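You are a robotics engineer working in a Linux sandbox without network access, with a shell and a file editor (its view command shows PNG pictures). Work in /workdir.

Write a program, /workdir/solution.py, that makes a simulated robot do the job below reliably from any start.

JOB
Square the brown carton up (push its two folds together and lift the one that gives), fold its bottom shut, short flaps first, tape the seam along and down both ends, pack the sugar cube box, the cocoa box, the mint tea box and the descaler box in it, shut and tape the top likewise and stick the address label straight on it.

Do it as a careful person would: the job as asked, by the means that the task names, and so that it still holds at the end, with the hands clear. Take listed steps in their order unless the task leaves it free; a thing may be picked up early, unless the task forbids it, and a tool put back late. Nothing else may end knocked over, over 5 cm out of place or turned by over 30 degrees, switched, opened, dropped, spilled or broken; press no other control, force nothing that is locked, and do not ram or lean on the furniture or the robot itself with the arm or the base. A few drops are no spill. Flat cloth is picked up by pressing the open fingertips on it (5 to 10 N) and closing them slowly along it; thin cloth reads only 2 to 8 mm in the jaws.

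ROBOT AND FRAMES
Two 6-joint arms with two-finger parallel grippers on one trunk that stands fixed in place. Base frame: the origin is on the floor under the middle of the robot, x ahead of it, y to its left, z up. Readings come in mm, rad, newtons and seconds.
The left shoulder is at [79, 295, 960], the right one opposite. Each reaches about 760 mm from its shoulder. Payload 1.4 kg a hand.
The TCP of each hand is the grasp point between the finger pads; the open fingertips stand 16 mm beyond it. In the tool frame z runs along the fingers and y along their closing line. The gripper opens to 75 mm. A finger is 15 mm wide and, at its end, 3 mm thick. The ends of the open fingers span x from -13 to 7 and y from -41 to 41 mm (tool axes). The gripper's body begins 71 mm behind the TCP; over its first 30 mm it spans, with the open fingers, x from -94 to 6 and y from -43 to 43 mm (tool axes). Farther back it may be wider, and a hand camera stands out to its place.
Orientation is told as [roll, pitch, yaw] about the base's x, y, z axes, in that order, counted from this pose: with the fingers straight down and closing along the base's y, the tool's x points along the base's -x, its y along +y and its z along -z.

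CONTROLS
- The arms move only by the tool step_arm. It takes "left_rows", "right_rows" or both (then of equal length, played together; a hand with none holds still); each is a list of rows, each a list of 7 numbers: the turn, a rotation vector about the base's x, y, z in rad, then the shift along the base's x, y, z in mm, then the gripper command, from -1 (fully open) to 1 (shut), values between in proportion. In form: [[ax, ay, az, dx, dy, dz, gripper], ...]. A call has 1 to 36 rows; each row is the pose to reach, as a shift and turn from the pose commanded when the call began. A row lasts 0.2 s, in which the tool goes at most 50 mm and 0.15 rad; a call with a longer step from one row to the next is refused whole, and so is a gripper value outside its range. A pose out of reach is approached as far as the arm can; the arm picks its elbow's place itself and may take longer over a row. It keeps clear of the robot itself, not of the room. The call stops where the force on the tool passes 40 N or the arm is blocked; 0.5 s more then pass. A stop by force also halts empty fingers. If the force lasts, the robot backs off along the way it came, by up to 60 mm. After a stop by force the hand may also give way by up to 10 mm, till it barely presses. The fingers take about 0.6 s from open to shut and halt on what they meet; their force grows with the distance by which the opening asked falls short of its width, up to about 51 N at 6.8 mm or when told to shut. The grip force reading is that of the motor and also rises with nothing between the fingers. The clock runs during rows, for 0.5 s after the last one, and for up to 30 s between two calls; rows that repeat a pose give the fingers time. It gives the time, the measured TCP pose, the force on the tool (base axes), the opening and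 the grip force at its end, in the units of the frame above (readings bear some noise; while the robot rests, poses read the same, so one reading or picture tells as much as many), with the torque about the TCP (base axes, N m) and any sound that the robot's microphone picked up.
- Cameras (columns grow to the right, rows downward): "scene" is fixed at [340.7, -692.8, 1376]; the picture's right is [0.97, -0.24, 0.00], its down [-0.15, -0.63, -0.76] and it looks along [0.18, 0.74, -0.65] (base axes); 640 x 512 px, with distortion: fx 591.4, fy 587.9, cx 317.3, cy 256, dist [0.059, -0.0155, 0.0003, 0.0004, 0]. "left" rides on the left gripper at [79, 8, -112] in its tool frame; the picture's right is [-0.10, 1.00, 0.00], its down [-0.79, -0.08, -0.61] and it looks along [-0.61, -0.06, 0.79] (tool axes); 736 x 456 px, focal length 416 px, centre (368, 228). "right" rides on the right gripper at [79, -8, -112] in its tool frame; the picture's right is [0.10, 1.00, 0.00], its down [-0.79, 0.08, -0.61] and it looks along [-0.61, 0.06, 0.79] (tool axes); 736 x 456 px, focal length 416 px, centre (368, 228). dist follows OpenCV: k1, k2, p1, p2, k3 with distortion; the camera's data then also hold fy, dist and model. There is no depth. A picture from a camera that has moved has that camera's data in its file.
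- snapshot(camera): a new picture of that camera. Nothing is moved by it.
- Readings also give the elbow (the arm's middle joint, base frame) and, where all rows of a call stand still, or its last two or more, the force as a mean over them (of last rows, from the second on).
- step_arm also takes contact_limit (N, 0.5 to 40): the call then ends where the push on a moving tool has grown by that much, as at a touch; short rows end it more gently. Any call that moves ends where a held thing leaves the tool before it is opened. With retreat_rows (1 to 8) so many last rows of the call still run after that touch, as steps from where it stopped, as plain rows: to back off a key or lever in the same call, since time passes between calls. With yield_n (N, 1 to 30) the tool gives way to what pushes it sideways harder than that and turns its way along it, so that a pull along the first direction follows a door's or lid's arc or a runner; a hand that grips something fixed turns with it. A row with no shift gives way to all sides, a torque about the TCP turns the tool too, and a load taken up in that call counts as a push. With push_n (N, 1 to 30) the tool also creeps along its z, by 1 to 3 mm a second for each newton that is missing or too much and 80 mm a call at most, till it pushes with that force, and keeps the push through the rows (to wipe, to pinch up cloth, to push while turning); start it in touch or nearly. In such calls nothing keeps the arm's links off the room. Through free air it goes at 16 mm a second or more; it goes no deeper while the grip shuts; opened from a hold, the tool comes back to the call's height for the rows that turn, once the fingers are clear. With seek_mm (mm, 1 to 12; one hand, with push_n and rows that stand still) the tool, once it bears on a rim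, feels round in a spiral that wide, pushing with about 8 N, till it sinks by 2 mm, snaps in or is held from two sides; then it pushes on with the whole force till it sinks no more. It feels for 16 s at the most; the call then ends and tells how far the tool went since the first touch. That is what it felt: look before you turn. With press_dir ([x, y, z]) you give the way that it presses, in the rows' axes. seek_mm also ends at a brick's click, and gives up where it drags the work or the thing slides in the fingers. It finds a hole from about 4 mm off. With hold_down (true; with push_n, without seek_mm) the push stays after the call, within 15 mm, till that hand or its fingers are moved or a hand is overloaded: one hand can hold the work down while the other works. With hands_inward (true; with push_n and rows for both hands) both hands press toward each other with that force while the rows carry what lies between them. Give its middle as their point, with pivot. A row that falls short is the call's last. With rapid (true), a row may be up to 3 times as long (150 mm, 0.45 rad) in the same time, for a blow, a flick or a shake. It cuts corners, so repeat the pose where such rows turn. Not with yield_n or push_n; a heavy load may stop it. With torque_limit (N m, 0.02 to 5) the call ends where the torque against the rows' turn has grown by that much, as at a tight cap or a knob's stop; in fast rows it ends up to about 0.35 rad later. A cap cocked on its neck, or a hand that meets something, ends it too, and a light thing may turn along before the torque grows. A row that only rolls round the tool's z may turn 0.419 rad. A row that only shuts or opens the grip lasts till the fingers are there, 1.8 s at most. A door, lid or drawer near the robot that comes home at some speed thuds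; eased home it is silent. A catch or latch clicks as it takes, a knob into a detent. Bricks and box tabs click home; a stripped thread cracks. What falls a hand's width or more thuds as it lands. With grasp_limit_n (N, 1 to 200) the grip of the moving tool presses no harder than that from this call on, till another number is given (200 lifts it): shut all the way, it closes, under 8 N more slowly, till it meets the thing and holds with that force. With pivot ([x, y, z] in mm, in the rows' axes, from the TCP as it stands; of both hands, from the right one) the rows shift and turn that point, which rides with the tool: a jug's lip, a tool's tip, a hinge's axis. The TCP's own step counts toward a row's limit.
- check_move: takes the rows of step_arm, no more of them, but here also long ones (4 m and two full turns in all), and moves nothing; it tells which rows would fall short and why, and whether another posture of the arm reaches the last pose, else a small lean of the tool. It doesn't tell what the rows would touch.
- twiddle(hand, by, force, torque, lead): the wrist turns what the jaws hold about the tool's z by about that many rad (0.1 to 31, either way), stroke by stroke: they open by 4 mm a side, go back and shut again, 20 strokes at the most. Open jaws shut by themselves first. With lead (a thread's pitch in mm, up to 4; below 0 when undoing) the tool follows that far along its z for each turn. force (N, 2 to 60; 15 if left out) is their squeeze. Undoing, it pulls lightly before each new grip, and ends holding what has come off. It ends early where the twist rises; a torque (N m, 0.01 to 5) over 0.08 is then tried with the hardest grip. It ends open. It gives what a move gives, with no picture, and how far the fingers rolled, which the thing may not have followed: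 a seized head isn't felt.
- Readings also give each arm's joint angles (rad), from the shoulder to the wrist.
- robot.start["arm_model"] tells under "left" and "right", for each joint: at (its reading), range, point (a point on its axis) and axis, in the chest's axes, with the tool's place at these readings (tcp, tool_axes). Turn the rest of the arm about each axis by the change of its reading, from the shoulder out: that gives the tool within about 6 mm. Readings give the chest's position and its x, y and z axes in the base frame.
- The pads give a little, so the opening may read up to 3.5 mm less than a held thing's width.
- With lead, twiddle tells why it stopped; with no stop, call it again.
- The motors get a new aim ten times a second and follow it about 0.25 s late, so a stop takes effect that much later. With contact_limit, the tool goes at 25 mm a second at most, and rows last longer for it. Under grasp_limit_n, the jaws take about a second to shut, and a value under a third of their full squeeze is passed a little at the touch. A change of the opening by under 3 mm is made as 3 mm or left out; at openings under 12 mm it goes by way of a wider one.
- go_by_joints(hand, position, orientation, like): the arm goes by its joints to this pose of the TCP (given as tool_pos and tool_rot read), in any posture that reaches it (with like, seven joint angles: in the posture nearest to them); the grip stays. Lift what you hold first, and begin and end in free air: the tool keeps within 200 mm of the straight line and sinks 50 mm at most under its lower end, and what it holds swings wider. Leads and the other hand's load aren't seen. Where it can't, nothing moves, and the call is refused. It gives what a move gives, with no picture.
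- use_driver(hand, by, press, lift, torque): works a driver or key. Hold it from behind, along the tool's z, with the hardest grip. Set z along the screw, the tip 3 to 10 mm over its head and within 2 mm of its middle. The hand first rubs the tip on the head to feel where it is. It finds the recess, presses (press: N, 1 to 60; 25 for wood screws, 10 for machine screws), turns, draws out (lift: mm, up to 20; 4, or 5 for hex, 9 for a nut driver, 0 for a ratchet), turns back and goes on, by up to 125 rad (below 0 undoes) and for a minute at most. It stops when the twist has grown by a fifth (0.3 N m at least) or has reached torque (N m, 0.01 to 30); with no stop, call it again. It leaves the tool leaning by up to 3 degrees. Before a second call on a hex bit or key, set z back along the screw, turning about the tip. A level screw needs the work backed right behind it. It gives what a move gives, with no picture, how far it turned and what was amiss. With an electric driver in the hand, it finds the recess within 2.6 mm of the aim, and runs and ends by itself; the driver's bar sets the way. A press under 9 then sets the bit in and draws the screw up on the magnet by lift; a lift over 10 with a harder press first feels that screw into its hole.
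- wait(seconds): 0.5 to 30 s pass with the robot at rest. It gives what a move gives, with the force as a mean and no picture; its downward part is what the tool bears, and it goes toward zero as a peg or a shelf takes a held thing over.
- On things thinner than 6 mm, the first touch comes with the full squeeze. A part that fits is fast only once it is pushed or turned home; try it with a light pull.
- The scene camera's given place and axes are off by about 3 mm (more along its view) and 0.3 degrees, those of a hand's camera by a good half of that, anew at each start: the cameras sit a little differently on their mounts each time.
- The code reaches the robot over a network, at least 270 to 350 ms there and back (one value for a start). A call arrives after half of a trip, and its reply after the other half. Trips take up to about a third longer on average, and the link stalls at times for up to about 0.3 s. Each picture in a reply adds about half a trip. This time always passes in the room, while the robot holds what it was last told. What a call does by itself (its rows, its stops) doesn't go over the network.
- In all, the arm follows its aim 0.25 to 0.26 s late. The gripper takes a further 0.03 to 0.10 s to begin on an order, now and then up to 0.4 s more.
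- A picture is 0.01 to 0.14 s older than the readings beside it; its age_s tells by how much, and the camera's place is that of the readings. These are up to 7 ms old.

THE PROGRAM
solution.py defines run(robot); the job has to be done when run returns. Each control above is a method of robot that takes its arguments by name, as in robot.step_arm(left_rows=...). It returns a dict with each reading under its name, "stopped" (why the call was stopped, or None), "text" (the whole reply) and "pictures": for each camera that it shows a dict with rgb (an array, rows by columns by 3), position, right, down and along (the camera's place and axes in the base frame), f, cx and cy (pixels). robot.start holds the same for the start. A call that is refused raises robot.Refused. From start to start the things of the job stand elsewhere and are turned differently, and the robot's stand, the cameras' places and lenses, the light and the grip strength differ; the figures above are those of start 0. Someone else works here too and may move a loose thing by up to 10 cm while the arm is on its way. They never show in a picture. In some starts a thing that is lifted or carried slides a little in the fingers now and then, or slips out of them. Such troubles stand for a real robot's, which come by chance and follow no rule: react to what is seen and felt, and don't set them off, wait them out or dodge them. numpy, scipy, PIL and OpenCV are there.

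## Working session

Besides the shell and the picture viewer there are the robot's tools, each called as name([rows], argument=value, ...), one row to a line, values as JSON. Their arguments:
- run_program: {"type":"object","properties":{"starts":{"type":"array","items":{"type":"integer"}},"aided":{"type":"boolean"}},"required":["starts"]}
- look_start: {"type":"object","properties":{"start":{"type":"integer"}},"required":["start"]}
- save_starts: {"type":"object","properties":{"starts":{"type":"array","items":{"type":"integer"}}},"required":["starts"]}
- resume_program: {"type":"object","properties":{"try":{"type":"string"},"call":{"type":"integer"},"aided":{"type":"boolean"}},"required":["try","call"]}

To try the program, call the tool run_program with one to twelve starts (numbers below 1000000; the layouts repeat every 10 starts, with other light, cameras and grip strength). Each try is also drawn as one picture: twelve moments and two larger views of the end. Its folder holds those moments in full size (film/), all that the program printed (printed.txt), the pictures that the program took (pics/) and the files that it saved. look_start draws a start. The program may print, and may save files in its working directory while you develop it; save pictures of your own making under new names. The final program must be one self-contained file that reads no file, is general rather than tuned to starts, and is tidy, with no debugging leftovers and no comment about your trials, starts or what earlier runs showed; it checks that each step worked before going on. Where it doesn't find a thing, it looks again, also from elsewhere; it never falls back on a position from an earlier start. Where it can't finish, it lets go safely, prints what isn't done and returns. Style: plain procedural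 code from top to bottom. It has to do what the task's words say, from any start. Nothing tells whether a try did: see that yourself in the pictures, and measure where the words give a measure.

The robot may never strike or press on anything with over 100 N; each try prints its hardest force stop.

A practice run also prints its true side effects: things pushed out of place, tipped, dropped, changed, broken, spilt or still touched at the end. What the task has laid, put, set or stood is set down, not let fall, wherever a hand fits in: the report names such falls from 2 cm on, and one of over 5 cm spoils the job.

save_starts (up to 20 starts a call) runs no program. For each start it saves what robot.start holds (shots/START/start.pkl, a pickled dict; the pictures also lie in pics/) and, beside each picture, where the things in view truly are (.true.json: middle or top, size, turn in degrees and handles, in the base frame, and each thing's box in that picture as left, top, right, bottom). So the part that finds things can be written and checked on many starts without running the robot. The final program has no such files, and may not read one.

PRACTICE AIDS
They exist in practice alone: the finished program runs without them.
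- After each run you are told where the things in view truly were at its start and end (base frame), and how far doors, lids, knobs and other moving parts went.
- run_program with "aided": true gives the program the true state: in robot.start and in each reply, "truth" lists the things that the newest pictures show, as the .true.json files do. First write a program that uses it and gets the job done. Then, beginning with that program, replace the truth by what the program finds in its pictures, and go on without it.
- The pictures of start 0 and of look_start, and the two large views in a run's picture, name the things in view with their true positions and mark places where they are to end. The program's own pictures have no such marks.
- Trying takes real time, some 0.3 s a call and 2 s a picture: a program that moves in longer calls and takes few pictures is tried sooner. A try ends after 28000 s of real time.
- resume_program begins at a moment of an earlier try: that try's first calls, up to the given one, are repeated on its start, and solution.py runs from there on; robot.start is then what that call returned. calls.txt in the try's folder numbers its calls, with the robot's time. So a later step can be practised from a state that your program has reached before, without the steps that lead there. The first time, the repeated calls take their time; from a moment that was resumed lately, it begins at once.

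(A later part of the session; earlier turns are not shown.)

```bash
cd /workdir && cat vis.py aid.py
```

```text
TH=3.2
CORN=np.array([(a,b,c) for a in(0,1) for b in(0,1) for c in(0,1)],float)
EDG=np.array([(i,j) for i in range(8) for j in range(i+1,8) if bin(i^j).count('1')==1])
def slab(o,a,b,c): return o+CORN@np.array([a,b,c])
def panels(skew,flaps=np.zeros(8)):
    """carton frame: origin mid of front wall's outer face, x along it (left fold at -x), y bottom->top, z inward.
    flaps: bottom front,right,back,left then top"""
    d=np.array([np.cos(skew),0,np.sin(skew)])*150
    c=[np.array([-105,0,TH]),np.array([105,0,TH])]; c+=[c[1]+d,c[0]+d]
    out=[]; fl=[[],[]]
    for i in range(4):
        a,b=c[i],c[(i+1)%4]; e=unit(b-a); n=np.array([e[2],0,-e[0]]); hh=47. if i%2 else 50.5
        out.append(slab(a-EY*hh,b-a,EY*2*hh,n*TH))
        for k,s in enumerate((-1,1)):
            f=flaps[4*k+i]; v=EY*s*np.cos(f)-n*np.sin(f); m=n*np.cos(f)+EY*s*np.sin(f)
            fl[k].append(slab(a+e*3+EY*s*hh+n*TH/2-m*TH/2,b-a-6*e,v*76.3,m*TH))
    return np.array(out+fl[0]+fl[1])
def proj(p,X,C=None):
    Q=ap(inv(p['pose'] if C is None else C),X); z=np.maximum(Q[...,2],5); x=Q[...,0]/z; y=Q[...,1]/z
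    if 'dist' in p:
        k1,k2,p1,p2,k3=p['dist']; r=np.minimum(x*x+y*y,1.5); g=1+r*(k1+r*(k2+r*k3))
        x,y=x*g+2*p1*x*y+p2*(r+2*x*x),y*g+p1*(r+2*y*y)+2*p2*x*y
    return np.stack([x*p['f']+p['cx']-PIXOFF,y*p.get('fy',p['f'])+p['cy']-PIXOFF],-1)
PIXOFF=0.5
def sample(img,u): 
    return cv2.remap(img,u[...,0].astype('f4').reshape(len(u),-1),u[...,1].astype('f4').reshape(len(u),-1),cv2.INTER_LINEAR,borderMode=cv2.BORDER_REPLICATE).reshape(u.shape[:-1]+img.shape[2:])
def brown(p):
    a=cv2.GaussianBlur(p['rgb'].astype('f4'),(0,0),0.7); return a[...,0]-a[...,2]
def outline(p,B,C=None,step=8.,valid=None):
    H,W=p['rgb'].shape[:2]; U=proj(p,B,C); m=np.zeros((2*H,2*W),'u1')
    for u in U: cv2.fillConvexPoly(m,cv2.convexHull(np.clip((u*2+0.5)*4,-1e5,1e5).astype('i4')),1,shift=2)
    idx=[]
    for k,b in enumerate(B):
        for i,j in EDG:
            n=int(np.linalg.norm(b[i]-b[j])/step)
            idx+=[(k*8+i,k*8+j,(t+0.5)/n) for t in range(n)]
    idx=np.array(idx); I,J,t=idx[:,0].astype(int),idx[:,1].astype(int),idx[:,2:]
    V=B.reshape(-1,3); X=V[I]*(1-t)+V[J]*t; u=proj(p,X,C); d=proj(p,X+(V[J]-V[I])*0.01,C)-u
    n=np.c_[d[:,1],-d[:,0]]/np.maximum(np.linalg.norm(d,axis=1,keepdims=True),1e-9)
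    def ins(o): q=np.round((u+n*o)*2+0.5).astype(int); return m[np.clip(q[:,1],0,2*H-1),np.clip(q[:,0],0,2*W-1)]>0
    a=ins(0.7)|ins(3)|ins(6); b=ins(-0.7)|ins(-3)|ins(-6); n[a]*=-1
    keep=(a!=b)&(u[:,0]>4)&(u[:,0]<W-5)&(u[:,1]>4)&(u[:,1]<H-5)
    if valid is not None: keep&=valid[np.clip(u[:,1].astype(int),0,H-1),np.clip(u[:,0].astype(int),0,W-1)]
    return I[keep],J[keep],t[keep],u[keep],n[keep]
def edges(F,u,n,rad,valid=None,thr=4):
    o=np.arange(-rad-1,rad+1.1,0.5); pr=sample(F,u[:,None]+n[:,None]*o[None,:,None])
    g=(pr[:,:-4]-pr[:,4:]); o=o[2:-2]
    k=np.clip((g*(1-0.3*abs(o)/rad)).argmax(1),1,len(o)-2); i=np.arange(len(u))
    a,b,c=g[i,k-1],g[i,k],g[i,k+1]; off=o[k]+0.25*np.clip((a-c)/np.minimum(a-2*b+c,-1e-6),-2,2)
    e=u+n*off[:,None]; ok=b>thr
    if valid is not None: ok&=valid[np.clip(e[:,1].astype(int),0,F.shape[0]-1),np.clip(e[:,0].astype(int),0,F.shape[1]-1)]
    return e,ok
def draw(p,B,C=None,col=(0,255,0),img=None):
    img=p['rgb'].copy() if img is None else img
    for u in proj(p,B,C):
        for i,j in EDG: cv2.line(img,tuple((u[i]*4).astype(int).clip(-9999,9999).tolist()),tuple((u[j]*4).astype(int).clip(-9999,9999).tolist()),col,1,cv2.LINE_AA,2)
    return img

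FINGER=np.array([(7,0,16),(-13,0,16),(7,3.5,16),(-13,3.5,16),(7,0,-71),(7,23,-62),(7,23,-71),(7,6,-8),(-62,0,-48),(-62,0,-71),(-62,23,-62),(-62,23,-71)],float)
def handparts(w):
    out=[]
    for s in(1,-1):
        f=FINGER*[1,s,1]+[0,s*w/2,0]; out.append(f)
        out.append(slab(np.array([-96,s*w/2,-72.]),EX*60,EY*s*24,EZ*22))
        out.append(slab(np.array([-36,s*(w/2+23),-80.]),EX*44,EY*-s*62,EZ*18))
    out.append(slab(np.array([-94,-43,-101.]),EX*100,EY*86,EZ*30))
    out.append(slab(np.array([-76,-32,-240.]),EX*64,EY*64,EZ*140))
    return out
def paint(m,p,X,C=None):
    if ap(inv(p['pose'] if C is None else C),X)[:,2].min()>15:
        cv2.fillConvexPoly(m,cv2.convexHull(np.clip(proj(p,X,C),-5e3,5e3).astype('i4')),1)
def fingerfree(p,grow=12):
    m=np.zeros(p['rgb'].shape[:2],'u1')
    for X in handparts(p['width'])[:-1]: paint(m,p,X,p['mount'])
    return cv2.dilate(m,np.ones((2*grow+1,2*grow+1),'u1'))==0
def backproj(p,u,z):
    K=np.array([[p['f'],0,p['cx']-PIXOFF],[0,p.get('fy',p['f']),p['cy']-PIXOFF],[0,0,1]])
    x=cv2.undistortPoints(np.asarray(u,float).reshape(-1,1,2),K,np.array(p.get('dist',np.zeros(5)),float))[:,0]
    d=np.c_[x,np.ones(len(x))]@p['pose'][:3,:3].T; o=p['pose'][:3,3]
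    return o+d*((z-o[2])/d[:,2])[:,None]
def topview(p,z,x0,x1,y0,y1,s=0.5):
    X,Y=np.meshgrid(np.arange(x0,x1,1/s),np.arange(y0,y1,1/s))
    u=proj(p,np.stack([X,Y,X*0+z],-1)).astype('f4')
    return cv2.remap(p['rgb'],u[...,0],u[...,1],cv2.INTER_LINEAR)
def iscard(rgb):
    a=cv2.GaussianBlur(rgb.astype('f4'),(0,0),1); R,Gr,B=a.transpose(2,0,1); s=R+Gr+B+1
    return ((R-B)/s>0.08)&((R-B)/s<0.29)&((Gr-B)/(R-B+1e-3)>0.33)&((Gr-B)/(R-B+1e-3)<0.75)&(R-B>10)
FLAT=panels(np.radians(2.2))
def fitpose(p,B,C,rads,valid=None):
    F=brown(p); V=B.reshape(-1,3); x=np.zeros(6)
    for rad in rads:
        I,J,t,u,n=outline(p,B,C@dT(x),valid=valid)
        if len(u)<20: return C,np.eye(6),0.
        e,ok=edges(F,u,n,rad,valid,6); X=V[I]*(1-t)+V[J]*t
        f=lambda x: np.r_[((proj(p,X,C@dT(x))-e)*n).sum(1)[ok],x*0.01*rad]
        s=least_squares(f,x,loss='cauchy',f_scale=rad/4); x=s.x
    return C@dT(x),s.jac.T@s.jac,(abs(f(x)[:-6])<1.2).sum()/len(u)
def find_flat(p):
    m=cv2.morphologyEx(iscard(topview(p,760,150,800,-500,400)).astype('u1'),cv2.MORPH_CLOSE,np.ones((5,5),'u1'))
    m=cv2.morphologyEx(m,cv2.MORPH_OPEN,np.ones((15,15),'u1'))
    c=max(cv2.findContours(m,cv2.RETR_EXTERNAL,cv2.CHAIN_APPROX_NONE)[0],key=cv2.contourArea)
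    (cx,cy),(a,b),ang=cv2.minAreaRect(c); yaw=np.radians(ang+(90 if b>a else 0)); yaw=yaw%np.pi-np.pi
    TC=T([150+2*cx,-500+2*cy,750],Rz(yaw))@T([-75,0,0]); x=np.zeros(3); F=brown(p)
    pose=lambda x: TC@T([x[0],x[1],0],Rz(x[2]/200))
    for rad in (12,6,3,2):
        I,J,t,u,n=outline(p,ap(pose(x),FLAT)); e,ok=edges(F,u,n,rad); V=FLAT.reshape(-1,3); X=V[I]*(1-t)+V[J]*t
        f=lambda x: ((proj(p,ap(pose(x),X))-e)*n).sum(1)[ok]
        x=least_squares(f,x,loss='cauchy',f_scale=rad/4).x
    return pose(x),(abs(f(x))<1.2).sum()/len(u)
HANDPTS=np.array([(0,40,16),(0,-40,16),(-94,60,-60),(-94,-60,-60),(100,0,-112),(-44,0,-240.)])
def okpose(h,q):
    P=ap(fk(h,q),HANDPTS)
    return P[:,2].min()>850 and P[:,0].max()<620 and P[:,0].min()>200 and (P[:,1]*SIDE[h]).min()>-250
PRIOR=np.r_[2.5,6,6,8,6,8, 10,5,4,1.5,3,1.5, 2,2,3,0.8,0.8,0.8]
def calib_views(h,TC,q0,n):
    rng=np.random.default_rng(1)
    P=ap(TC,[(u,w,5) for u,w in [(-105,-120),(-105,0),(-105,120),(75,125),(75,-125),(255,-125),(255,0),(255,125)]])
    cand=[]
    for k in range(20000):
        q=rng.uniform(LIM[:,0]+0.15,LIM[:,1]-0.15); q[0]=rng.uniform(-0.3,1.3); q[2]=rng.uniform(0.6,2.6)
        q[3]=rng.uniform(1.9,3.5)-q[1]-q[2]
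        if abs(q[3])>1.4 or not okpose(h,q): continue
        C=fk(h,q)@CAM[h]; X=ap(inv(C),P)
        if X[:,2].min()<80 or X[:,2].mean()>420: continue
        u=X[:,:2]/X[:,2:]*416+[368,228]
        vis=(u[:,0]>15)&(u[:,0]<720)&(u[:,1]>15)&((u[:,1]<160)|((u[:,1]<340)&(u[:,0]>275)&(u[:,0]<445))|((u[:,1]<270)&(abs(u[:,0]-368)>260)))
        if vis.sum()<5: continue
        J=[]
        for d in np.diag(PRIOR):
            E=inv(C)@basefix(h,d)@fk(h,q+d[:6]/200)@CAM[h]@dT(d[12:]); J.append(np.r_[ap(E,X.mean(0))-X.mean(0),lg(E[:3,:3])*100])
        cand.append((q,np.array(J)@np.array(J).T))
        if len(cand)>=80: break
    H=np.eye(18); pick=[]
    for k in range(n):
        i=max(range(len(cand)),key=lambda i:np.linalg.slogdet(H+cand[i][1])[1]); q,Hi=cand.pop(i); H=H+Hi; pick.append(q)
    out=[]
    while pick:
        q=pick.pop(int(np.argmin([abs(q-q0).max() for q in pick])))
        if all(okpose(h,q0+(q-q0)*t) for t in np.linspace(0.1,1,10)): out.append(q); q0=q
    return out
def adjust(obs,TC):
    """obs: (picture, camera pose in carton frame, information)"""
    Ls=[np.linalg.cholesky(np.linalg.inv(np.linalg.inv(H)+np.diag([.5,.5,.5,1,1,1])*(0.02 if p['name']=='scene' else 0.3))).T for p,C,H in obs]
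    def f(x):
        c={'left':x[:18],'right':x[18:36],'scene':x[36:42]}; A=inv(TC@T([x[42],x[43],0],Rz(x[44]/200))); r=[]
        for (p,C,H),L in zip(obs,Ls):
            E=inv(C)@A@campose(p,c[p['name']]); r.append(L@np.r_[E[:3,3],lg(E[:3,:3])*200]*0.6)
        return np.concatenate(r+[x[:18]/PRIOR,x[18:36]/PRIOR,x[36:42]/[3,3,6,1,1,1],x[42:]/30])
    s=least_squares(f,np.r_[G.cal['left'],G.cal['right'],G.scene,0,0,0],loss='soft_l1',f_scale=2,max_nfev=10); x=s.x
    G.cal={'left':x[:18],'right':x[18:36]}; G.scene=x[36:42]
    for h in SIDE: G.goal[h]=posed(h,G.q[h])
    log('adjust rms',np.sqrt(np.mean(s.fun**2)).round(2),x[:18],x[18:36],x[36:])
    return TC@T([x[42],x[43],0],Rz(x[44]/200))
PARKQ=np.array([-0.9,0.0,1.7,1.2,1.57,0]); HOMEQ=np.array([0.3,0.2,1.5,1.2,1.57,0])
def park(*hs): jmove(**{h:posed(h,PARKQ) for h in hs or SIDE})
def home(*hs): jmove(**{h:posed(h,HOMEQ) for h in hs or SIDE})
def calibrate():
    park(); p=snap('scene'); TC,sc=find_flat(p); log('flat',TC[:3,3],np.degrees(lg(TC[:3,:3])),sc)
    C,H,sc=fitpose(p,FLAT,inv(TC)@p['pose'],(3,2)); obs=[(p,C,H)]
    for h in ('right','left'):
        home(h); scs=[]
        for k,q in enumerate(calib_views(h,TC,HOMEQ,12)):
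            jmove(quiet=True,**{h:posed(h,q)}); p=snap(h)
            C,H,sc=fitpose(p,FLAT,inv(TC)@p['pose'],(50,30,15,8,4,3),fingerfree(p)); scs.append(round(sc,2))
            if sc>0.75:
                obs.append((p,C,H))
                if k<3: TC=adjust(obs,TC)
        log(h,scs); TC=adjust(obs,TC)
        home(h); park(h)
    log('flat',TC[:3,3],np.degrees(lg(TC[:3,:3])))
    G.TC=TC
from scipy.spatial import ConvexHull
from functools import lru_cache
from scipy.sparse.csgraph import dijkstra
from scipy.spatial.distance import cdist
def handall(w):
    return handparts(w)+[slab(np.array([62,-24,-132.]),EX*36,EY*48,EZ*36),np.array([(x,y,z+dz) for x,z in((-12,-190),(70,-125)) for y in(-6,6) for dz in(-8,8)],float),slab(np.array([-84,-45,-290.]),EX*80,EY*90,EZ*90)]
@lru_cache(None)
def planes(w): return [np.unique(ConvexHull(X).equations.round(4),axis=0) for X in handall(w)]
def cloud(B,step=12.):
    out=[]
    for b in B:
        e=[b[4]-b[0],b[2]-b[0],b[1]-b[0]]; g=np.meshgrid(*[np.linspace(0,1,int(np.linalg.norm(v)/step)+2) if np.linalg.norm(v)>5 else [0.5] for v in e])
        out.append(b[0]+np.stack([x.ravel() for x in g],1)@np.array(e))
    return np.concatenate(out)
def clearance(M,w,P,skip=0.):
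    Q=ap(inv(M),P); Q=Q[(Q[:,2]<16-skip if skip else Q[:,2]<80)&(abs(Q[:,1])<140)]
    return min((Q@E[:,:3].T+E[:,3]).max(1).min() for E in planes(round(w))) if len(Q) else 99.
def lowest(M,w): return min(ap(M,X)[:,2].min() for X in handall(w)[1:3]+handall(w)[4:])
HANDBALLS=np.array([(-3,0,0,12),(-22,0,-42,36),(-44,0,-85,62),(-44,0,-150,38),(-44,0,-205,42),(80,0,-114,28),(30,0,-158,14)],float)
def balls(h,q,w):
    M,J=fk(h,q,True); B=HANDBALLS.copy(); B[:2,3]+=w/2
    links=[np.r_[a+(b-a)*t,r] for a,b,r,n in((J[0],J[1],38,4),(J[1],J[2],38,5),(J[2],J[3],42,1)) for t in np.linspace(0,1,n+1)[1:]]
    return np.r_[np.c_[ap(M,B[:,:3]),B[:,3]],links]
def body(h,q,w):
    B=balls(h,q,w); L=G.bulk[h]
    return B if L is None else np.r_[B,np.c_[ap(fk(h,q),L[:,:3]),L[:,3]]]
def apart(A,B): return (np.linalg.norm(A[:,None,:3]-B[None,:,:3],axis=2)-A[:,None,3]-B[None,:,3]).min()
def block(M,size): return ap(M,(CORN-0.5)*size)
def obstacles(*without):
    groups=[cloud([block(*t)]) for n,t in G.things.items() if n not in without]+[cloud([block(T([100,0,840]),[4,560,160])],25)]
    if 'carton' not in without: groups.append(cloud(ap(G.carton[0],panels(*G.carton[1:]))))
    return np.concatenate(groups),np.cumsum([0]+[len(g) for g in groups[:-1]])
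def free(h,q,w,obs,load=None):
    P,starts=obs; M=posed(h,q); B=balls(h,q,w)[7:]; low=lowest(M,w)-750
    if load is not None:
        L=np.c_[ap(M,load[:,:3]),load[:,3]]; B=np.r_[B,L]; low=min(low,(L[:,2]-L[:,3]).min()-745)
    d=(cdist(P,B[:,:3])-B[:,3]).min(1); Q=ap(inv(M),P); near=np.flatnonzero((Q[:,2]<70)&(Q[:,2]>-340)&(abs(Q[:,1])<110)&(abs(Q[:,0])<150))
    for E in planes(round(w)): d[near]=np.minimum(d[near],(Q[near]@E[:,:3].T+E[:,3]).max(1))
    return np.r_[np.minimum.reduceat(d,starts),low]
def route(h,goal,w,obs,other):
    """joint angles to pass through, by a lazy search over lifted and backed-off postures"""
    def spare(q): return np.r_[free(h,q,w,obs,G.bulk[h]),apart(body(h,q,w),other)]
    ends=[G.q[h],qread(h,goal)]; given=[spare(q) for q in ends]; nodes=list(ends); rng=np.random.default_rng(0)
    for M in (aim(h),goal):
        inward=unit(np.r_[[60,300*SIDE[h]]-M[:2,3],0])
        for back,up,near in ((40,0,0),(90,0,0),(0,50,0),(0,110,0),(0,180,0),(50,60,0),(80,130,0),(0,80,60),(0,160,80)):
            N=shift(M,-M[:3,2]*back+EZ*up+inward*near)
            if room(h,N)>0.05: nodes.append(qread(h,N))
    while len(nodes)<60:
        N=T(rng.uniform([250,-80,930],[520,420,1130])*[1,SIDE[h],1],hand(rng.uniform(-1.2,0.4)*SIDE[h],rng.uniform(0,1.2),rng.uniform(-1.2,1.2)))
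        if room(h,N)>0.1: nodes.append(qread(h,N))
    nodes=np.array(nodes); dist=abs(nodes[:,None]-nodes[None]).max(2)+0.05
    def lack(i,j):
        worst=0.
        for t in np.linspace(0,1,int(dist[i,j]/0.04)+2)[1:]:
            q=nodes[i]+(nodes[j]-nodes[i])*t
            need=np.minimum(28,np.min([s+50*abs(q-e).max() for s,e in zip(given,ends)],0))-3
            worst=max(worst,(need-spare(q)).max())
            if worst>25: break
        return worst
    known={}; cost=dist.copy()
    while True:
        before=dijkstra(cost,indices=1,return_predecessors=True)[1]; way=[0]
        while way[-1]!=1: way.append(before[way[-1]])
        new=[e for e in zip(way,way[1:]) if e not in known]
        if not new: return nodes[way],max(known[e] for e in zip(way,way[1:]))
        i,j=new[0]; known[i,j]=known[j,i]=lack(i,j); cost[i,j]=cost[j,i]=dist[i,j]+known[i,j]
def travel(grips={},without=(),**goals):
    obs=obstacles(*without)
    for h,M in goals.items():
        assert room(h,M)>0,(h,qread(h,M))
        o='left' if h=='right' else 'right'; w=max(width(h),(1-grips.get(h,1))*37.5)
        way,lack=route(h,M,w,obs,body(o,G.q[o],width(o))); path=[]; log('travel',h,len(way)-2,'lack %.0f'%lack)
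        for a,b in zip(way,way[1:]):
            n=2
            while True:
                Q=[posed(h,a+(b-a)*i/n) for i in range(n+1)]
                if max(nsteps(x,y,42,0.13) for x,y in zip(Q,Q[1:]))==1: break
                n+=1+n//6
            path+=Q[1:]+Q[-1:]
        half=len(path)//2; path+=path[-1:]*max(0,4-half)
        play({h:path},{h:[G.grip[h]]*half+[grips.get(h,G.grip[h])]*(len(path)-half)},True)
G.things={}; G.bulk={h:None for h in SIDE}
def viewpoint(h,target,az,el,dist,row=110):
    """the reachable, free pose of the hand whose camera comes nearest to this way of looking at the target"""
    obs=obstacles(); ways=[(a,e,d) for a in np.arange(-3.1,3.2,0.2) for e in np.arange(-0.6,0.61,0.15) for d in (1,1.2,1.45) if 0.1<el+e<1.5]
    for a,e,d in sorted(ways,key=lambda w:abs(w[0])*0.4+abs(w[1])+w[2]):
        M=view(h,target,az+a,el+e,dist*d,row)
        if room(h,M)>0.1 and M[0,3]>180 and free(h,qread(h,M),75,obs).min()>25: return M
NAMES=['front','right','back','left']
def truth_carton(prev=None):
    t={k.replace('brown carton','').strip():v for k,v in G.truth.items() if k.startswith('brown carton')}
    C,skew,fl=prev or G.carton; fl=fl.copy()
    for n in ('left wall','right wall'):
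        if n in t: skew=rad(t[n]['now'])
    if 'back wall' in t: skew=np.pi-rad(t['back wall']['now'])
    keys=['','right wall','back wall','left wall']+[f'{n} {e} flap' for e in('bottom','top') for n in NAMES]
    for i,k in enumerate(keys[4:]):
        if k in t: fl[i]=rad(t[k]['now'])
    P=panels(skew,fl).mean(1); idx=[i for i,k in enumerate(keys) if k in t]
    if len(idx)<3: return (C,skew,fl),0,0.
    A=P[idx]; B=np.array([t[keys[i]]['centre'] for i in idx])
    R,_=Rot.align_vectors(B-B.mean(0),A-A.mean(0)); C=T(B.mean(0)-R.apply(A.mean(0)),R.as_matrix())
    return (C,skew,fl),len(idx),abs(ap(C,A)-B).max()
def report(tag=''):
    (C,skew,fl),n,e=truth_carton(); mid=ap(C,[75*np.cos(skew),0,TH+75*np.sin(skew)])
    log('   TRUE',tag,'mid',mid,'u',C[:3,0]*100,'w',C[:3,1]*100,'skew %.0f'%np.degrees(skew),'flaps',np.degrees(fl).round(),n,round(e,1))
    return C,skew,fl
def peek(tag='',cam='scene'):
    snap(cam); G.carton=report(tag); tell('leaflet','gun','feeder'); note(G.truth.values())
def note(ts):
    for t in ts:
        n=t['name']
        if not n.startswith('brown carton') or 'leaflet' in n:
            if 'size' in t and 'centre' in t and 'leaflet' not in n and (n in G.things or 'box' not in n and t['centre'][2]<830): G.things[n]=(T(t['centre'],Rz(rad(t.get('yaw',0)))),np.array(t['size'],float))
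def between(A,B,w=0):
    P=cloud([X for X in handall(w) if len(X)==8 ],8)
    return round(clearance(A,w,ap(B,P)))
```

```bash
cd /workdir && cat job.py; echo ------; cat exp.py; echo -----; cat t.py; echo ----; cat dry.py; cat mk.sh last.sh pics.sh an.py
```

```text
def hand(az,tilt,roll=0.): return Rz(az)@Ry(-tilt)@Rz(roll)@R0
def yawof(v): return np.arctan2(v[1],v[0])
def choose(h,make,options,need=0.12):
    best=None
    for o in options:
        Ms=make(o); m=min(room(h,M) for M in Ms)
        if m>=need: return Ms
        if best is None or m>best[0]: best=(m,Ms)
    log('LOW MARGIN',h,best[0]); return best[1]
def open_folds(goal):
    C=G.carton[0]; lean={}
    def finger(h,C,u,z,tilt,F=(0,0)):
        s=SIDE[h]; edge=np.array([-3,-s*3.3,16])
        M=tip(ap(C,[u,0,z]),C[:3,:3]@Rz(np.pi/2)@Rx(-s*tilt)@Ry(-lean[h])@R0,edge)
        return press(h,M,C[:3,0]*F[0]*s-EZ*F[1],edge)
    def edge(h): return ap(inv(C),tipof(h,np.array([-3,-3.3*SIDE[h],16])))[::2]
    def span(): return np.linalg.norm(edge('left')-edge('right'))
    def leanfor(h,*pts):
        for lean[h] in np.arange(0,0.9,0.05):
            if min(room(h,finger(h,*p)) for p in pts)>0.15: break
        return lean[h]
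    late=leanfor('right',(goal,130,150,0,(5,3)),(goal,200,150,0))
    leanfor('left',(C,-118,2,.3),(C,-118,90,.3),(goal,-107,2,.35),(goal,-135,60,.4)); early=leanfor('right',(C,268,3,.25),(C,268,90,.25))
    travel(left=finger('left',C,-115,90,.3),right=finger('right',C,265,90,.25),grips={'left':1,'right':1})
    move(left=finger('left',C,-115,14,.3),right=finger('right',C,265,14,.25),v=15); settle('left','right')
    zl=2+10*lean['left']
    move(left=finger('left',C,-112,zl,.3,(0,3)),right=finger('right',C,262,2+10*lean['right'],.25,(0,3)),v=4)
    floor=edge('right')[1]; log('table',edge('left'),edge('right'))
    zr=floor+6
    move(right=finger('right',C,262,zr,.25),v=4); settle('right',tol=0.7,n=4)
    def both(F,lift=0): return dict(left=finger('left',C,-105,zl,.3,(F,3)),right=finger('right',C,255-lift*lift/500,zr+lift,.25,(F,F*lift/360)))
    move(**both(5),v=6); log('touch',edge('left'),edge('right'),span())
    move(**both(20),v=12,hold=1); before=span(); log('pushed',edge('left'),edge('right'),span())
    move(**both(20,20),v=5,hold=1); log('lift',edge('left'),edge('right'),span())
    move(**both(20,42),v=5,hold=1); log('lift',edge('left'),edge('right'),span())
    def arc(deg,F,t,tilt,low):
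        lean['right']=early+(late-early)*t; a=rad(deg); D=interp(C,goal,t); p=np.array([107+150*np.cos(a),1+150*np.sin(a)-low]); d=unit(p+[105,0])
        return dict(left=finger('left',D,-105,zl,.3+0.1*t,(F*d[0]+2*(0<t),0)),right=finger('right',D,*p,tilt,F*d))
    for w in ((25,10,0,.2,0),(35,7,0,.1,0),(45,6,.3,0,2),(55,6,1,0,5),(70,5,1,0,10),(84,5,1,0,14)):
        move(**arc(*w),v=10,quiet=True); C0=C; C=interp(C,goal,w[2]); log(w[0],edge('left'),edge('right'),force('left'),force('right')); C=C0
    peek('held'); way=[arc(*w) for w in ((65,2,1,0,10),(50,1,1,0,8),(38,0,1,0,6),(32,0,1,0,3))]; U=goal[:3,0]
    move(**{h:[w[h] for w in way] for h in SIDE},v=12)
    move(left=[shift(aim('left'),-U*15+EZ*3),shift(aim('left'),-U*25+EZ*150)],right=[shift(aim('right'),U*15+EZ*5),shift(aim('right'),U*15+EZ*90)],v=15)
def overbend(amax):
    C,skew,_=G.carton; U=C[:3,0]; W=C[:3,1]; az=yawof(W)
    L=[tip(ap(C,p),hand(az-0.3,0.85,-np.pi/2)) for p in((30,-165,55),(30,-135,14),(30,-112,8),(30,-112,3))]
    def arc(t):
        R=Rz(az)@Rx(0.1)@Ry(-t)@R0; out=[]
        for a in np.r_[skew-0.25,np.linspace(skew,amax,10)]:
            lip=np.clip(np.pi/2-a,0,0.3)/0.3; n=np.array([np.sin(a),0,-np.cos(a)]); e=np.array([np.cos(a),0,np.sin(a)])
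            p=np.array([105,-15,TH])+(e*150+[6,0,-20])*lip+(e*128+n*6)*(1-lip)
            out.append((tip(ap(C,p),R),C[:3,:3]@-n*np.clip((a-skew)*5,0,4)))
        return out
    t=next(t for t in np.arange(0.1,0.9,0.05) if min(room('right',M) for M,F in arc(t))>0.12); A=arc(t)
    first=shift(A[1][0],U*20)
    travel(left=L[0],right=shift(first,EZ*60),grips={'left':1,'right':1}); move(left=L[1],right=first,v=12); settle('left')
    move(left=L[2:],v=6); move(left=press('left',L[3],-EZ*9),v=12,hold=2); log('pin',ap(inv(C),tipof('left')))
    way=[press('right',M,F) for M,F in A[1:]]
    move(right=way[:5],v=10,hold=1); peek('mid')
    move(right=way[5:],v=10,hold=2); peek('held'); wait(20); peek('held'); log('push',ap(inv(C),tipof('right')),ap(inv(C),tipof('left')))
    back=[M for M,F in A[:3:-1]]
    move(right=back+[shift(back[-1],U*20+EZ*60)],v=12)
    move(left=[L[2],L[1],L[0]],v=12)

def middle():
    """frame at the carton's middle: x away from the robot, y to the left along the long walls, z up; and its half sizes along x and z"""
    C,skew,fl=G.carton; y=-C[:3,0]*np.sign(-C[1,0]); y[2]=0; y=unit(y)
    return T(ap(C,[75*np.cos(skew),0,TH+75*np.sin(skew)]),np.c_[np.cross(y,EZ),y,EZ])
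def tumble(place,high,low,grab,F,w=36):
    M=middle(); N=T([place[0],place[1],750+high],Ry(np.pi/2))
    def held(h,M,t,out=0.,F=0.):
        s=SIDE[h]; a=psi+t*np.pi/2; beta=np.arcsin(min(np.sin(rad(24)),0.215/max(-np.cos(a),0.01)))
        R=M[:3,:3]@Ry(psi-np.pi)@Rx(-s*(np.pi/2-beta))@Rz(s*np.pi/2)@R0
        P=tip(ap(M,[grab[0],s*(108+out),grab[1]]),R,np.array([7,0,16.]))
        return press(h,P,-M[:3,1]*s*F) if F else P
    def carried(t):
        A=interp(M,N,t); a=t*np.pi/2
        A[2,3]=750+low*np.cos(a)+high*np.sin(a)+24; return A,t
    way=[(shift(M,EZ*24),0)]+[carried(t) for t in np.linspace(0.05,1,20)]+[(shift(N,-EZ*2),1)]; best=-9
    for psi in rad([80,85,90,95,100,105,110]):
        m=min(room(h,P) for h in SIDE for P in [held(h,*A,0,F) for A in way[::2]+way[-2:]]+[held(h,M,0,20),held(h,M,0),held(h,N,1,12)])
        if m>best: best,keep=m,psi
    psi=keep; log('tumble',np.degrees(keep),best)
    travel(**{h:held(h,M,0,20) for h in SIDE},grips={h:gap(w) for h in SIDE})
    move(**{h:held(h,M,0,8) for h in SIDE},v=15); settle('left','right')
    move(**{h:held(h,M,0,0) for h in SIDE},v=4); move(**{h:held(h,M,0,0,F) for h in SIDE},v=8,hold=2); peek('clamped')
    for part in (way[:8],way[8:15],way[15:-1]):
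        move(**{h:[held(h,*A,0,F) for A in part] for h in SIDE},v=10); peek()
    move(**{h:held(h,*way[-1],0,F) for h in SIDE},v=4,hold=2); peek('down')
    move(**{h:[held(h,*way[-1]),held(h,N,1,12),shift(held(h,N,1,15),EZ*20)] for h in SIDE},v=8)
def touch(p,n,R,w=0.):
    """hand pose whose fingertips, centred on p, just reach the plane through p with the outward normal n"""
    m=R.T@n
    return tip(p+n*(abs(m[0])*10+abs(m[1])*(w/2+3.3)),R)
def splay():
    M=middle()
    def at(h,a,F=0.,off=0.,r=64):
        a=rad(a); s=SIDE[h]; e=np.array([0,s*np.sin(a),np.cos(a)]); n=M[:3,:3]@[0,-s*np.cos(a),np.sin(a)]
        R=M[:3,:3]@Rx(s*np.interp(a,[0,1,2],[0.12,0,-0.3]))@hand(0,lean[h])
        return press(h,touch(ap(M,[0,s*106.6,47]+e*r)+n*(1.6+off),n,R),-n*F)
    lean={}
    for h in SIDE:
        for lean[h] in np.arange(0.1,0.8,0.05):
            if room(h,at(h,0,0,16,100))>0.15: break
    log('splay',lean)
    travel(**{h:at(h,0,0,16,100) for h in SIDE},grips={h:1 for h in SIDE}); settle('left','right')
    move(**{h:[at(h,0,0,14),at(h,0,0,4)] for h in SIDE},v=10)
    for A in ((0,10,20),(30,40),(50,60),(70,80),(90,100),(110,120)):
        move(**{h:[at(h,a,np.interp(a,[0,30,120],[0,3.2,4.8])) for a in A] for h in SIDE},v=10,hold=1,quiet=True); peek(); log(A,[(round(np.degrees(np.arctan2(p[1],p[2]))),round(np.hypot(p[1],p[2]))) for p in [ap(inv(middle()),tipof(h))*[1,SIDE[h],1]-[0,106.6,47] for h in SIDE]])
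    wait(5); peek('held')
    move(**{h:[at(h,100,2.8),at(h,85,1.2),at(h,70),at(h,60,0,25)] for h in SIDE},v=10); peek('rest')
def fold_short(amax,hold):
    M=middle(); a0=max(-G.carton[2][[1,3,5,7]].min(),0)
    def at(h,a,F=0.,off=0.,r=60):
        a=rad(a); s=SIDE[h]; e=np.array([0,-s*np.sin(a),np.cos(a)]); n=M[:3,:3]@[0,s*np.cos(a),np.sin(a)]
        R=M[:3,:3]@hand(-s*az[h],np.interp(a,[0,1.2,2.3,2.65],[1.05,0.8,0.5,0.3]))
        return press(h,touch(ap(M,[0,s*106.6,47]+e*r)+n*(1.6+off),n,R),-n*F)
    az={}
    for h in SIDE:
        def worst(a):
            az[h]=a; return min(room(h,P) for P in [at(h,0,0,25+76*np.sin(a0),76*np.cos(a0)-18)]+[at(h,b,F) for b in(0,40,80,amax) for F in(0,5)])
        az[h]=max(np.arange(0.6,1.5,0.1),key=lambda a:min(worst(a),0.18)-0.05*abs(a-1.3)); log(h,az[h],worst(az[h]))
    way={h:[at(h,0,0,25+76*np.sin(a0),76*np.cos(a0)-18),at(h,0,0,8+76*np.sin(a0),76*np.cos(a0)-18)] for h in SIDE}
    travel(**{h:way[h][0] for h in SIDE},grips={h:1 for h in SIDE})
    move(**{h:way[h][1] for h in SIDE},v=12); settle('left','right')
    if a0>0.2: move(**{h:[at(h,0,1,26*np.sin(a0),40),at(h,0,2,8,56)] for h in SIDE},v=10); peek('up')
    move(**{h:[at(h,a,min(4,a/10+3*a0)) for a in range(0,61,10)] for h in SIDE},v=10)
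    move(**{h:[at(h,a,0.5+a/30+a0) for a in np.linspace(70,amax,9)] for h in SIDE},v=10,hold=2); peek('held'); wait(hold); peek('held')
    move(**{h:[at(h,amax-15,3.5),at(h,amax-30,2),at(h,0.6*amax),at(h,0.6*amax,0,30),shift(at(h,80,0,40),[0,SIDE[h]*30,50])] for h in SIDE},v=10); peek('rest')
GUNBALLS=np.array([(0,0,0,30),(-50,15,0,38),(-105,59,0,62),(-180,32,0,22),(-230,32,0,22),(-280,32,0,22)],float)
NATURAL=T([-196.5,32.5,-7],Ry(-rad(35))@R0); FLIPPED=T([-190,32.5,-7],R0@Rz(np.pi))
def gunpose():
    M,_=G.things['red tape gun']; return M@T([141.5,-51,0])
def take_gun(GP):
    M=gunpose()@GP
    travel(right=shift(M,EZ*70),grips={'right':gap(50)}); move(right=shift(M,EZ*12),v=15); settle('right'); move(right=M,v=5); settle('right')
    grip('right',1,5); G.GP=GP; G.load['right']=(4.5,ap(inv(GP),[-125,50,0])); G.bulk['right']=np.c_[ap(inv(GP),GUNBALLS[:,:3]),GUNBALLS[:,3]]
    move(right=shift(M,EZ*25),v=8); G.things.pop('red tape gun')
def lay_gun(P):
    M=P@G.GP; move(right=shift(M,EZ*25),v=12); settle('right'); move(right=shift(M,EZ*3),v=5)
    G.load['right']=(0,None); G.bulk['right']=None; move(right=M,v=4,hold=2); grip('right',gap(50),4); move(right=shift(M,EZ*70),v=15)
    G.things['red tape gun']=(P@T([-141.5,51,0]),np.array([307,125,58.]))
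def straddle(M,y,z,F=0.):
    return press('left',tip(ap(M,[0,y,z]),M[:3,:3]@hand(-np.pi/2,0.55),np.array([7,0,16.])),-EZ*F)
def hold_flaps(M,y):
    travel(left=straddle(M,y,118),grips={'left':gap(68)}); move(left=straddle(M,y,100),v=10); settle('left')
    for z,F,w in [(88,1,66),(78,4,60),(68,7,52),(60,9,44),(54,11,38),(52,13,34)]:
        move(left=straddle(M,y,z,F),grips={'left':gap(w)},v=8,quiet=True)
    log('hold',ap(inv(M),tipof('left',np.array([7,0,16.]))))
def roller(M,y,z,lam,F=(0,0)):
    at=ap(inv(G.GP),[0,0,0])
    P=T(ap(M,[0,y,z]),gunR(yawof(M[:3,1]),rad(lam)))@G.GP
    return press('right',P,M[:3,1]*F[0]-EZ*F[1],at)
def rollerat(M): return ap(inv(M),ap(here('right')@inv(G.GP),[0,0,0]))
def st(tag,M): log(tag,'roller',rollerat(M),G.last['stopped'])
def round_corner(M,start,lam):
    """start -pi/2: up the first wall on to the top; 0: from the top down the last wall"""
    lead=6; p=first=rollerat(M)[1:]; normal=lambda a: np.array([np.sin(a),np.cos(a)])
    for k in range(16):
        sink=(first-p)@normal(start)
        if sink>20: return True
        a=start+np.arccos(np.clip(1-(sink-1)/17,0,1)); t=normal(a+np.pi/2); F=-3.5*normal(min(a+0.3*(sink>3),start+np.pi/2))+0.5*t
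        move(right=roller(M,*(p+lead*t),lam,(F[0],-F[1])),v=8,hold=1,quiet=True); st('corner %.0f %d'%(np.degrees(a),lead),M)
        p,before=rollerat(M)[1:],p; lead=lead+4 if (p-before)@t<2.5 else 6
    raise RuntimeError('corner')
def tape():
    M=middle(); at=ap(inv(G.GP),[0,0,0]); N=4.3; lam=57; R=hand(rad(-90),1.1)
    travel(right=roller(M,-150,10,0)); hold_flaps(M,45); peek('held'); M=middle()
    move(right=roller(M,-128,-3,0),v=10,quiet=True); settle('right',at=at)
    move(right=[roller(M,-119,-3,0),roller(M,-119,-3,0,(N,0))],v=4,hold=2,quiet=True); st('touch',M)
    move(right=roller(M,-119,42,0,(N,0)),v=4,hold=1,quiet=True); st('up',M)
    round_corner(M,-np.pi/2,0); top=rollerat(M)[2]
    move(right=[roller(M,-80,top,0,(0,N)),roller(M,-10,top,0,(0,N))],v=5,hold=1,quiet=True); st('top',M)
    move(left=[straddle(M,45,50,4),straddle(M,45,52),straddle(M,60,85)],v=10)
    travel(left=tip(ap(M,[140,30,100]),R),grips={'left':1})
    move(right=roller(M,92,top,lam,(0,N)),v=5,w=0.04,hold=1,quiet=True); st('top',M)
    pin=lambda z,F=0: press('left',tip(ap(M,[0,-25,z]),R),-EZ*F)
    move(left=[pin(90),pin(64)],v=12); settle('left'); move(left=[pin(58),pin(58,12)],v=8,hold=1)
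    round_corner(M,0,lam); y,z=rollerat(M)[1:]
    move(right=[roller(M,min(y,121),z,lam,(-N,0)),roller(M,121,-8,lam,(-N,0))],v=4,hold=1,quiet=True); st('down',M)
    y,z=rollerat(M)[1:]
    for l in (50,43,36,29,22):
        r=move(right=roller(M,y+max(0,42-l)*0.45,z,l,(-3,0)),v=4,w=0.04,hold=1,quiet=True)
        if 'snap' in r['text']: break
    move(right=[roller(M,y+15,z,l),roller(M,y+40,z+5,l+8)],v=6)
    move(left=[pin(58),pin(85)],v=12); rest('left'); peek('taped')
def cartoncloud(M=None):
    C,skew,fl=G.carton
    return cloud(ap(C if M is None else M@inv(middle())@C,panels(skew,fl)),10)
def shove(x,y,phi,F=7,z=0):
    M=middle(); N=T([x,y,M[2,3]],Rz(rad(phi-90)))
    def at(h,M,o,F=0.,off=0.):
        n=M[:3,1]*SIDE[h]; P=touch(ap(M,[0,SIDE[h]*(108+off),z]),n,hand(yawof(-n)+o[0],o[1]))
        return press(h,P,-n*F) if F else P
    def posture(h,M):
        P=cartoncloud(M)
        def score(o):
            m=min(room(h,at(h,M,o,*a)) for a in((F,),(0,25)))
            return m if m<0 else 10+min(m,0.2)*10+min(clearance(at(h,M,o),0,P,30),10)/5+min(lowest(at(h,M,o),0)-750,15)/5-abs(o[0])*0.5+o[1]*1.5
        return np.array(max([(a,t) for a in np.arange(-1.2,1.21,0.15) for t in(0.45,0.6,0.75,0.9,1.05,1.2)],key=score))
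    ends={h:(posture(h,M),posture(h,N)) for h in SIDE}; log('shove',ends)
    way=lambda h,t,*a: at(h,interp(M,N,t),ends[h][0]*(1-t)+ends[h][1]*t,*a)
    travel(**{h:way(h,0,0,25) for h in SIDE},grips={h:1 for h in SIDE})
    move(**{h:way(h,0,0,8) for h in SIDE},v=12); settle('left','right')
    move(**{h:[way(h,0),way(h,0,F)] for h in SIDE},v=5,hold=1)
    move(**{h:[way(h,t,F) for t in np.linspace(0.1,1,10)] for h in SIDE},v=8,hold=1)
    move(**{h:[way(h,1),way(h,1,0,25)] for h in SIDE},v=8); peek('shoved'); M=middle(); log('   at',M[:3,3],np.degrees(yawof(M[:3,1])))
def turned_gun(P,a): return P@T([-105.5,59,0],Rz(a))@T([105.5,-59,0])
def rest(*hs): travel(**{h:posed(h,PARKQ) for h in hs or SIDE})
def stand_up(x,y):
    M=middle(); N=T([x,y,750+53.7],M[:3,:3]@Ry(np.pi/2))
    def at(t,back=0.,F=0.):
        A=interp(M,N,t); a=t*np.pi/2; A[2,3]=750+53.7*np.sin(a)+78.2*np.cos(a)
        P=A@T([-114,-20,76.6],hand(-0.58,np.pi/2,-np.pi/2))@T([0,0,-back])
        return press('left',P,-EZ*F) if F else P
    ts=np.linspace(0,1,13)
    travel(left=at(0,60),grips={'left':gap(36)}); move(left=at(0,45),v=12); settle('left'); move(left=at(0),v=10); settle('left'); grip('left',1,5); peek('pinch')
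    for part in np.split(ts[1:],3): move(left=[at(t,0,-0.6*(1-t)) for t in part],v=10,w=0.06,hold=1); peek()
    move(left=at(1,0,0.5),v=5,hold=1); grip('left',gap(24),4); move(left=at(1,55),v=12); peek('stood')
SLOTS={'mint tea box':(31,-48,0.38),'descaler box':(-31,-48,0.38),'cocoa box':(31,48,0.06),'sugar cube box':(-31,48,0.06)}
def pack(name):
    x,y,tilt=SLOTS[name]; B,size=G.things[name]; M=middle(); lean=0.24*np.sign(x)
    grasp=T([6*np.sign(y),0,size[2]/2-3],hand(0,tilt)); P=B@grasp
    travel(left=shift(P,EZ*45),grips={'left':gap(min(75,size[1]+20))}); settle('left')
    move(left=P,v=8); settle('left'); grip('left',1,5,grasp_limit_n=25); log('box width',width('left'))
    G.things.pop(name); G.bulk['left']=np.c_[ap(inv(grasp),[(u*(size[0]/2-20),v*8,0) for u in(-1,0,1) for v in(-1,1)]),[26]*6]
    move(left=shift(P,EZ*55),v=12)
    def at(x,y,z,lean):
        pitch=max(0,np.interp(z,[-15,15,70],[0,0.2,0.4])-tilt)
        return M@T([x,y,z+size[2]/2+size[1]/2*abs(np.sin(lean))],Rz(-np.pi/2)@Rx(lean)@Ry(-pitch))@grasp
    travel(left=at(0,110,108,0)); peek('over')
    move(left=[at(0,0.6*y,70,0),at(x*0.9,y,15,lean)],v=12); settle('left'); peek('in')
    move(left=[at(x,y,-12,lean),at(x,y,-48,lean)],v=6); move(left=press('left',aim('left'),-EZ*1.2),v=5,hold=1); peek('down'); say('box')
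    G.bulk['left']=None; grip('left',gap(size[1]+9),4,grasp_limit_n=200)
    move(left=[at(x,y,-15,lean),at(x*0.8,y,10,lean),at(0,0.6*y,60,0),at(0,90,85,0)],v=12); peek('out'); say('box')
def handcloud(M,w):
    out=[]
    for X in handall(w):
        E=ConvexHull(X).simplices; t=np.array([(a,b,4-a-b) for a in range(5) for b in range(5-a)])/4
        out.append((t@X[E]).reshape(-1,3))
    return ap(M,np.concatenate(out))
def roll_flap(side):
    M=middle()
    def pinch(a,back=0.,F=0.):
        a=rad(a); P=M@T([side*(76.6-52*np.sin(a)),94,50.5+52*np.cos(a)],Ry(-side*a)@hand(-np.pi/2,rad(72)))@T([0,0,-back])
        return press('left',P,-EZ*F)
    travel(left=pinch(0,50),grips={'left':gap(40)}); move(left=pinch(0,36),v=12); settle('left'); move(left=pinch(0),v=10); settle('left')
    grip('left',1,5); peek('pinch')
    for A in ((3,10),(20,30),(40,50,60),(70,78)): move(left=[pinch(a,0,3) for a in A],v=8,w=0.07,hold=1); peek('held %d'%A[-1])
    wait(3); move(left=[pinch(a,0,F) for a,F in ((66,1.5),(56,0.7),(47,0))],v=8,w=0.06,hold=1)
    grip('left',gap(16),4); move(left=[pinch(47,42),shift(pinch(47,60),EZ*15)],v=10); peek('rest')
def fold_long():
    M=middle(); hold=lambda z,F=0: press('right',tip(ap(M,[-24,0,z]),M[:3,:3]@hand(0,0.4),np.array([7,0,16.])),-EZ*F)
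    travel(right=hold(90),grips={'right':-1}); move(right=hold(70),v=10); settle('right'); move(right=[hold(48),hold(36,2)],v=6,hold=1); peek('hold')
    roll_flap(1)
    move(right=[hold(55),shift(hold(140),-M[:3,0]*25)],v=12); peek('caught'); rest('right'); save('far')
    roll_flap(-1)
------
def lab():
    t=G.truth.get('address label'); M=middle(); log('   LABEL',t and (ap(inv(M),t['centre']),round(t['yaw']+90-np.degrees(yawof(-M[:3,1])),1),t['tilt'],t['foot_top_z']))
def run(robot):
    load(robot,'078_start2/st_peeled'); M=middle(); G.things.pop('address label',0)
    def at(h,F=0.):
        y=-57+np.sqrt(100**2-min(h-3,52)**2)
        return press('left',M@tip([-37,y,52.1+h],hand(-np.pi/2,rad(70),-np.pi/2)),-EZ*F)
    G.bulk['left']=np.array([[0,-10,60,45.],[0,-20,100,45]])
    travel(left=at(100)); G.bulk['left']=None; move(left=at(68),v=8); settle('left'); peek(); lab()
    for h in (52,40,25,12,5): move(left=at(h),v=4,hold=1); peek(); lab()
    settle('left'); move(left=at(4,1),v=4,hold=1); peek(); lab(); save('laid')
    dab=lambda x,y,z,F=0: press('right',tip(ap(M,[x,y,52.1+z]),M[:3,:3]@hand(0.4,0.6),np.array([7,0,16.])),-EZ*F)
    travel(right=dab(-37,-20,35),grips={'right':gap(30)}); move(right=dab(-37,-20,10),v=8); settle('right'); move(right=[dab(-37,-20,0),dab(-37,-20,0,6)],v=6,hold=1); peek(); lab()
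    grip('left',gap(8),4); peek(); lab()
    for d in (10,25,45): move(left=shift(at(4),M[:3,1]*d+EZ*d*0.1),v=4,hold=1); peek(); lab()
    move(left=shift(at(4),M[:3,1]*70+EZ*50),v=12); move(right=[dab(-37,-20,0),dab(-37,-20,40)],v=10); rest(); peek(); lab(); save('free')
-----
exec(open('base.py').read()+open('vis.py').read()+open('aid.py').read()+open('job.py').read())
def splay_m(M):
    def at(h,lean,a,F=0.,off=0.,r=64):
        a=rad(a); s=SIDE[h]; e=np.array([0,s*np.sin(a),np.cos(a)]); n=M[:3,:3]@[0,-s*np.cos(a),np.sin(a)]
        R=M[:3,:3]@Rx(s*np.interp(a,[0,1,2],[0.12,0,-0.3]))@hand(0,lean)
        return press(h,touch(ap(M,[0,s*106.6,47]+e*r)+n*(1.6+off),n,R),-n*F)
    return [max((round(min(room(h,at(h,l,*w)) for w in((0,0,16,100),(0,0,4),(30,3.2),(70,4),(120,4.8),(60,0,25))),2),round(l,1)) for l in np.arange(0,0.71,0.1)) for h in SIDE]
def short_m(M,amax=132,a0=1.26):
    def at(h,az,a,F=0.,off=0.,r=60):
        a=rad(a); s=SIDE[h]; e=np.array([0,-s*np.sin(a),np.cos(a)]); n=M[:3,:3]@[0,s*np.cos(a),np.sin(a)]
        R=M[:3,:3]@hand(-s*az,np.interp(a,[0,1.2,2.3,2.65],[1.05,0.8,0.5,0.3]))
        return press(h,touch(ap(M,[0,s*106.6,47]+e*r)+n*(1.6+off),n,R),-n*F)
    out=[]
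    for h in SIDE:
        ok=[round(az,1) for az in np.arange(0.1,1.6,0.1) if min(room(h,P) for P in [at(h,az,0,0,25+76*np.sin(a0),76*np.cos(a0)-18)]+[at(h,az,b,F) for b in(0,40,80,amax) for F in(0,5)])>0.08]
        out.append((min(ok),max(ok)) if ok else None)
    return out
def pack_m(M):
    out=[]
    for name,(x,y,tilt) in SLOTS.items():
        size=np.array([85,52,38.]); lean=0.24*np.sign(x); grasp=T([6*np.sign(y),0,size[2]/2-3],hand(0,tilt))
        def at(x,y,z,lean):
            pitch=max(0,np.interp(z,[-15,15,70],[0,0.2,0.4])-tilt)
            return M@T([x,y,z+size[2]/2+size[1]/2*abs(np.sin(lean))],Rz(-np.pi/2)@Rx(lean)@Ry(-pitch))@grasp
        out.append(round(min(room('left',P) for P in [at(0,110,108,0),at(0,0.6*y,70,0),at(x*0.9,y,15,lean),at(x,y,-12,lean),at(x,y,-48,lean)]),2))
    return out
for x,y in ((430,-50),(400,-70),(400,-85),(380,-90),(370,-105)):
    for phi in (118,130,140,150,160):
        M=T([x,y,802],Rz(rad(phi-90))); print(x,y,phi,'splay',*['%.2f/%.1f'%o for o in splay_m(M)],'short',*[o and '%.1f-%.1f'%o for o in short_m(M)],'pack',*pack_m(M),'corner',ap(M,[72,178,0])[:2])
----
import os,sys,re
os.makedirs('/workdir/tmp/dry',exist_ok=True); src=open('/workdir/solution.py').read(); os.chdir('/workdir/tmp/dry')
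exec(src)
class Mock:
    def __init__(s): s.start={}; s.P=None
    def reply(s):
        r={'text':'clock','stopped':None,'clock':0}
        for h in SIDE:
            M=s.P[h]; r.update({h+'_tool_pos':M[:3,3].copy(),h+'_tool_rot':rpy(M[:3,:3]),h+'_wrist_force':[0,0,0],h+'_gripper_width':(1-G.grip[h])*37.5,h+'_grasp_force':0})
        return r
    def step_arm(s,left_rows=None,right_rows=None,**k):
        s.P=dict(G.cmd)
        for h,rows in (('left',left_rows),('right',right_rows)):
            if rows:
                for x in rows:
                    s.P[h]=T(G.cmd[h][:3,3]+x[3:6],rv(x[:3])@G.cmd[h][:3,:3]); m=margin(h,s.P[h])
                    if m<s.worst[0]: s.worst=(m,h,G.n,ik(h,s.P[h]))
        return s.reply()
    def wait(s,seconds): return s.reply()
    def go_by_joints(s,hand,position,orientation): s.P[hand]=T(position,Rof(orientation)); return s.reply()
def peek(*a,**k): pass
def snap(*a,**k): pass
def save(*a): pass
def settle(*a,**k): pass
def round_corner(M,start,lam): move(right=roller(M,*((-100,62) if start else (122,40)),lam))
def moved(N): G.carton=(N@inv(middle())@G.carton[0],)+G.carton[1:]
_shove,_tumble,_stand=shove,tumble,stand_up
def shove(x,y,phi,**k): _shove(x,y,phi,**k); moved(T([x,y,middle()[2,3]],Rz(rad(phi-90))))
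def tumble(p,high,*a): _tumble(p,high,*a); moved(T([*p,750+high],Ry(np.pi/2)))
def stand_up(x,y): _stand(x,y); moved(T([x,y,803.7],middle()[:3,:3]@Ry(np.pi/2)))
_splay=splay
def splay(): _splay(); G.carton[2][[5,7]]=-1.05
def say(*a): pass
m=Mock(); m.worst=(9,)
run(m); print('dry ok, calls',G.n,'worst',m.worst); os.system('grep MARGIN dbg.txt | head -5')
cat base.py vis.py aid.py job.py exp.py > solution.py
D=$(ls -dt runs/*/ | head -1); echo $D; cut -c1-${1:-260} $D/dbg.txt
D=$(ls -dt runs/*/ | head -1); python3 mont.py tmp/m.png ${1:-3} ${2:-0.8} $D/pics/*.png
exec(open('/workdir/base.py').read()); exec(open('/workdir/vis.py').read())
from PIL import Image
def L(run): return pickle.load(open(f'/workdir/runs/{run}/log.pkl','rb'))
def grid(ims,cols,out='/workdir/tmp/m.png'):
    h=max(i.shape[0] for i in ims); w=max(i.shape[1] for i in ims); rows=(len(ims)+cols-1)//cols
    W=np.zeros((h*rows,w*cols,3),'u1')
    for j,i in enumerate(ims): W[j//cols*h:j//cols*h+i.shape[0],j%cols*w:j%cols*w+i.shape[1]]=i
    Image.fromarray(W).save(out)
def gam(i,g=0.6): return (255*(i/255.)**g).astype('u1')
```

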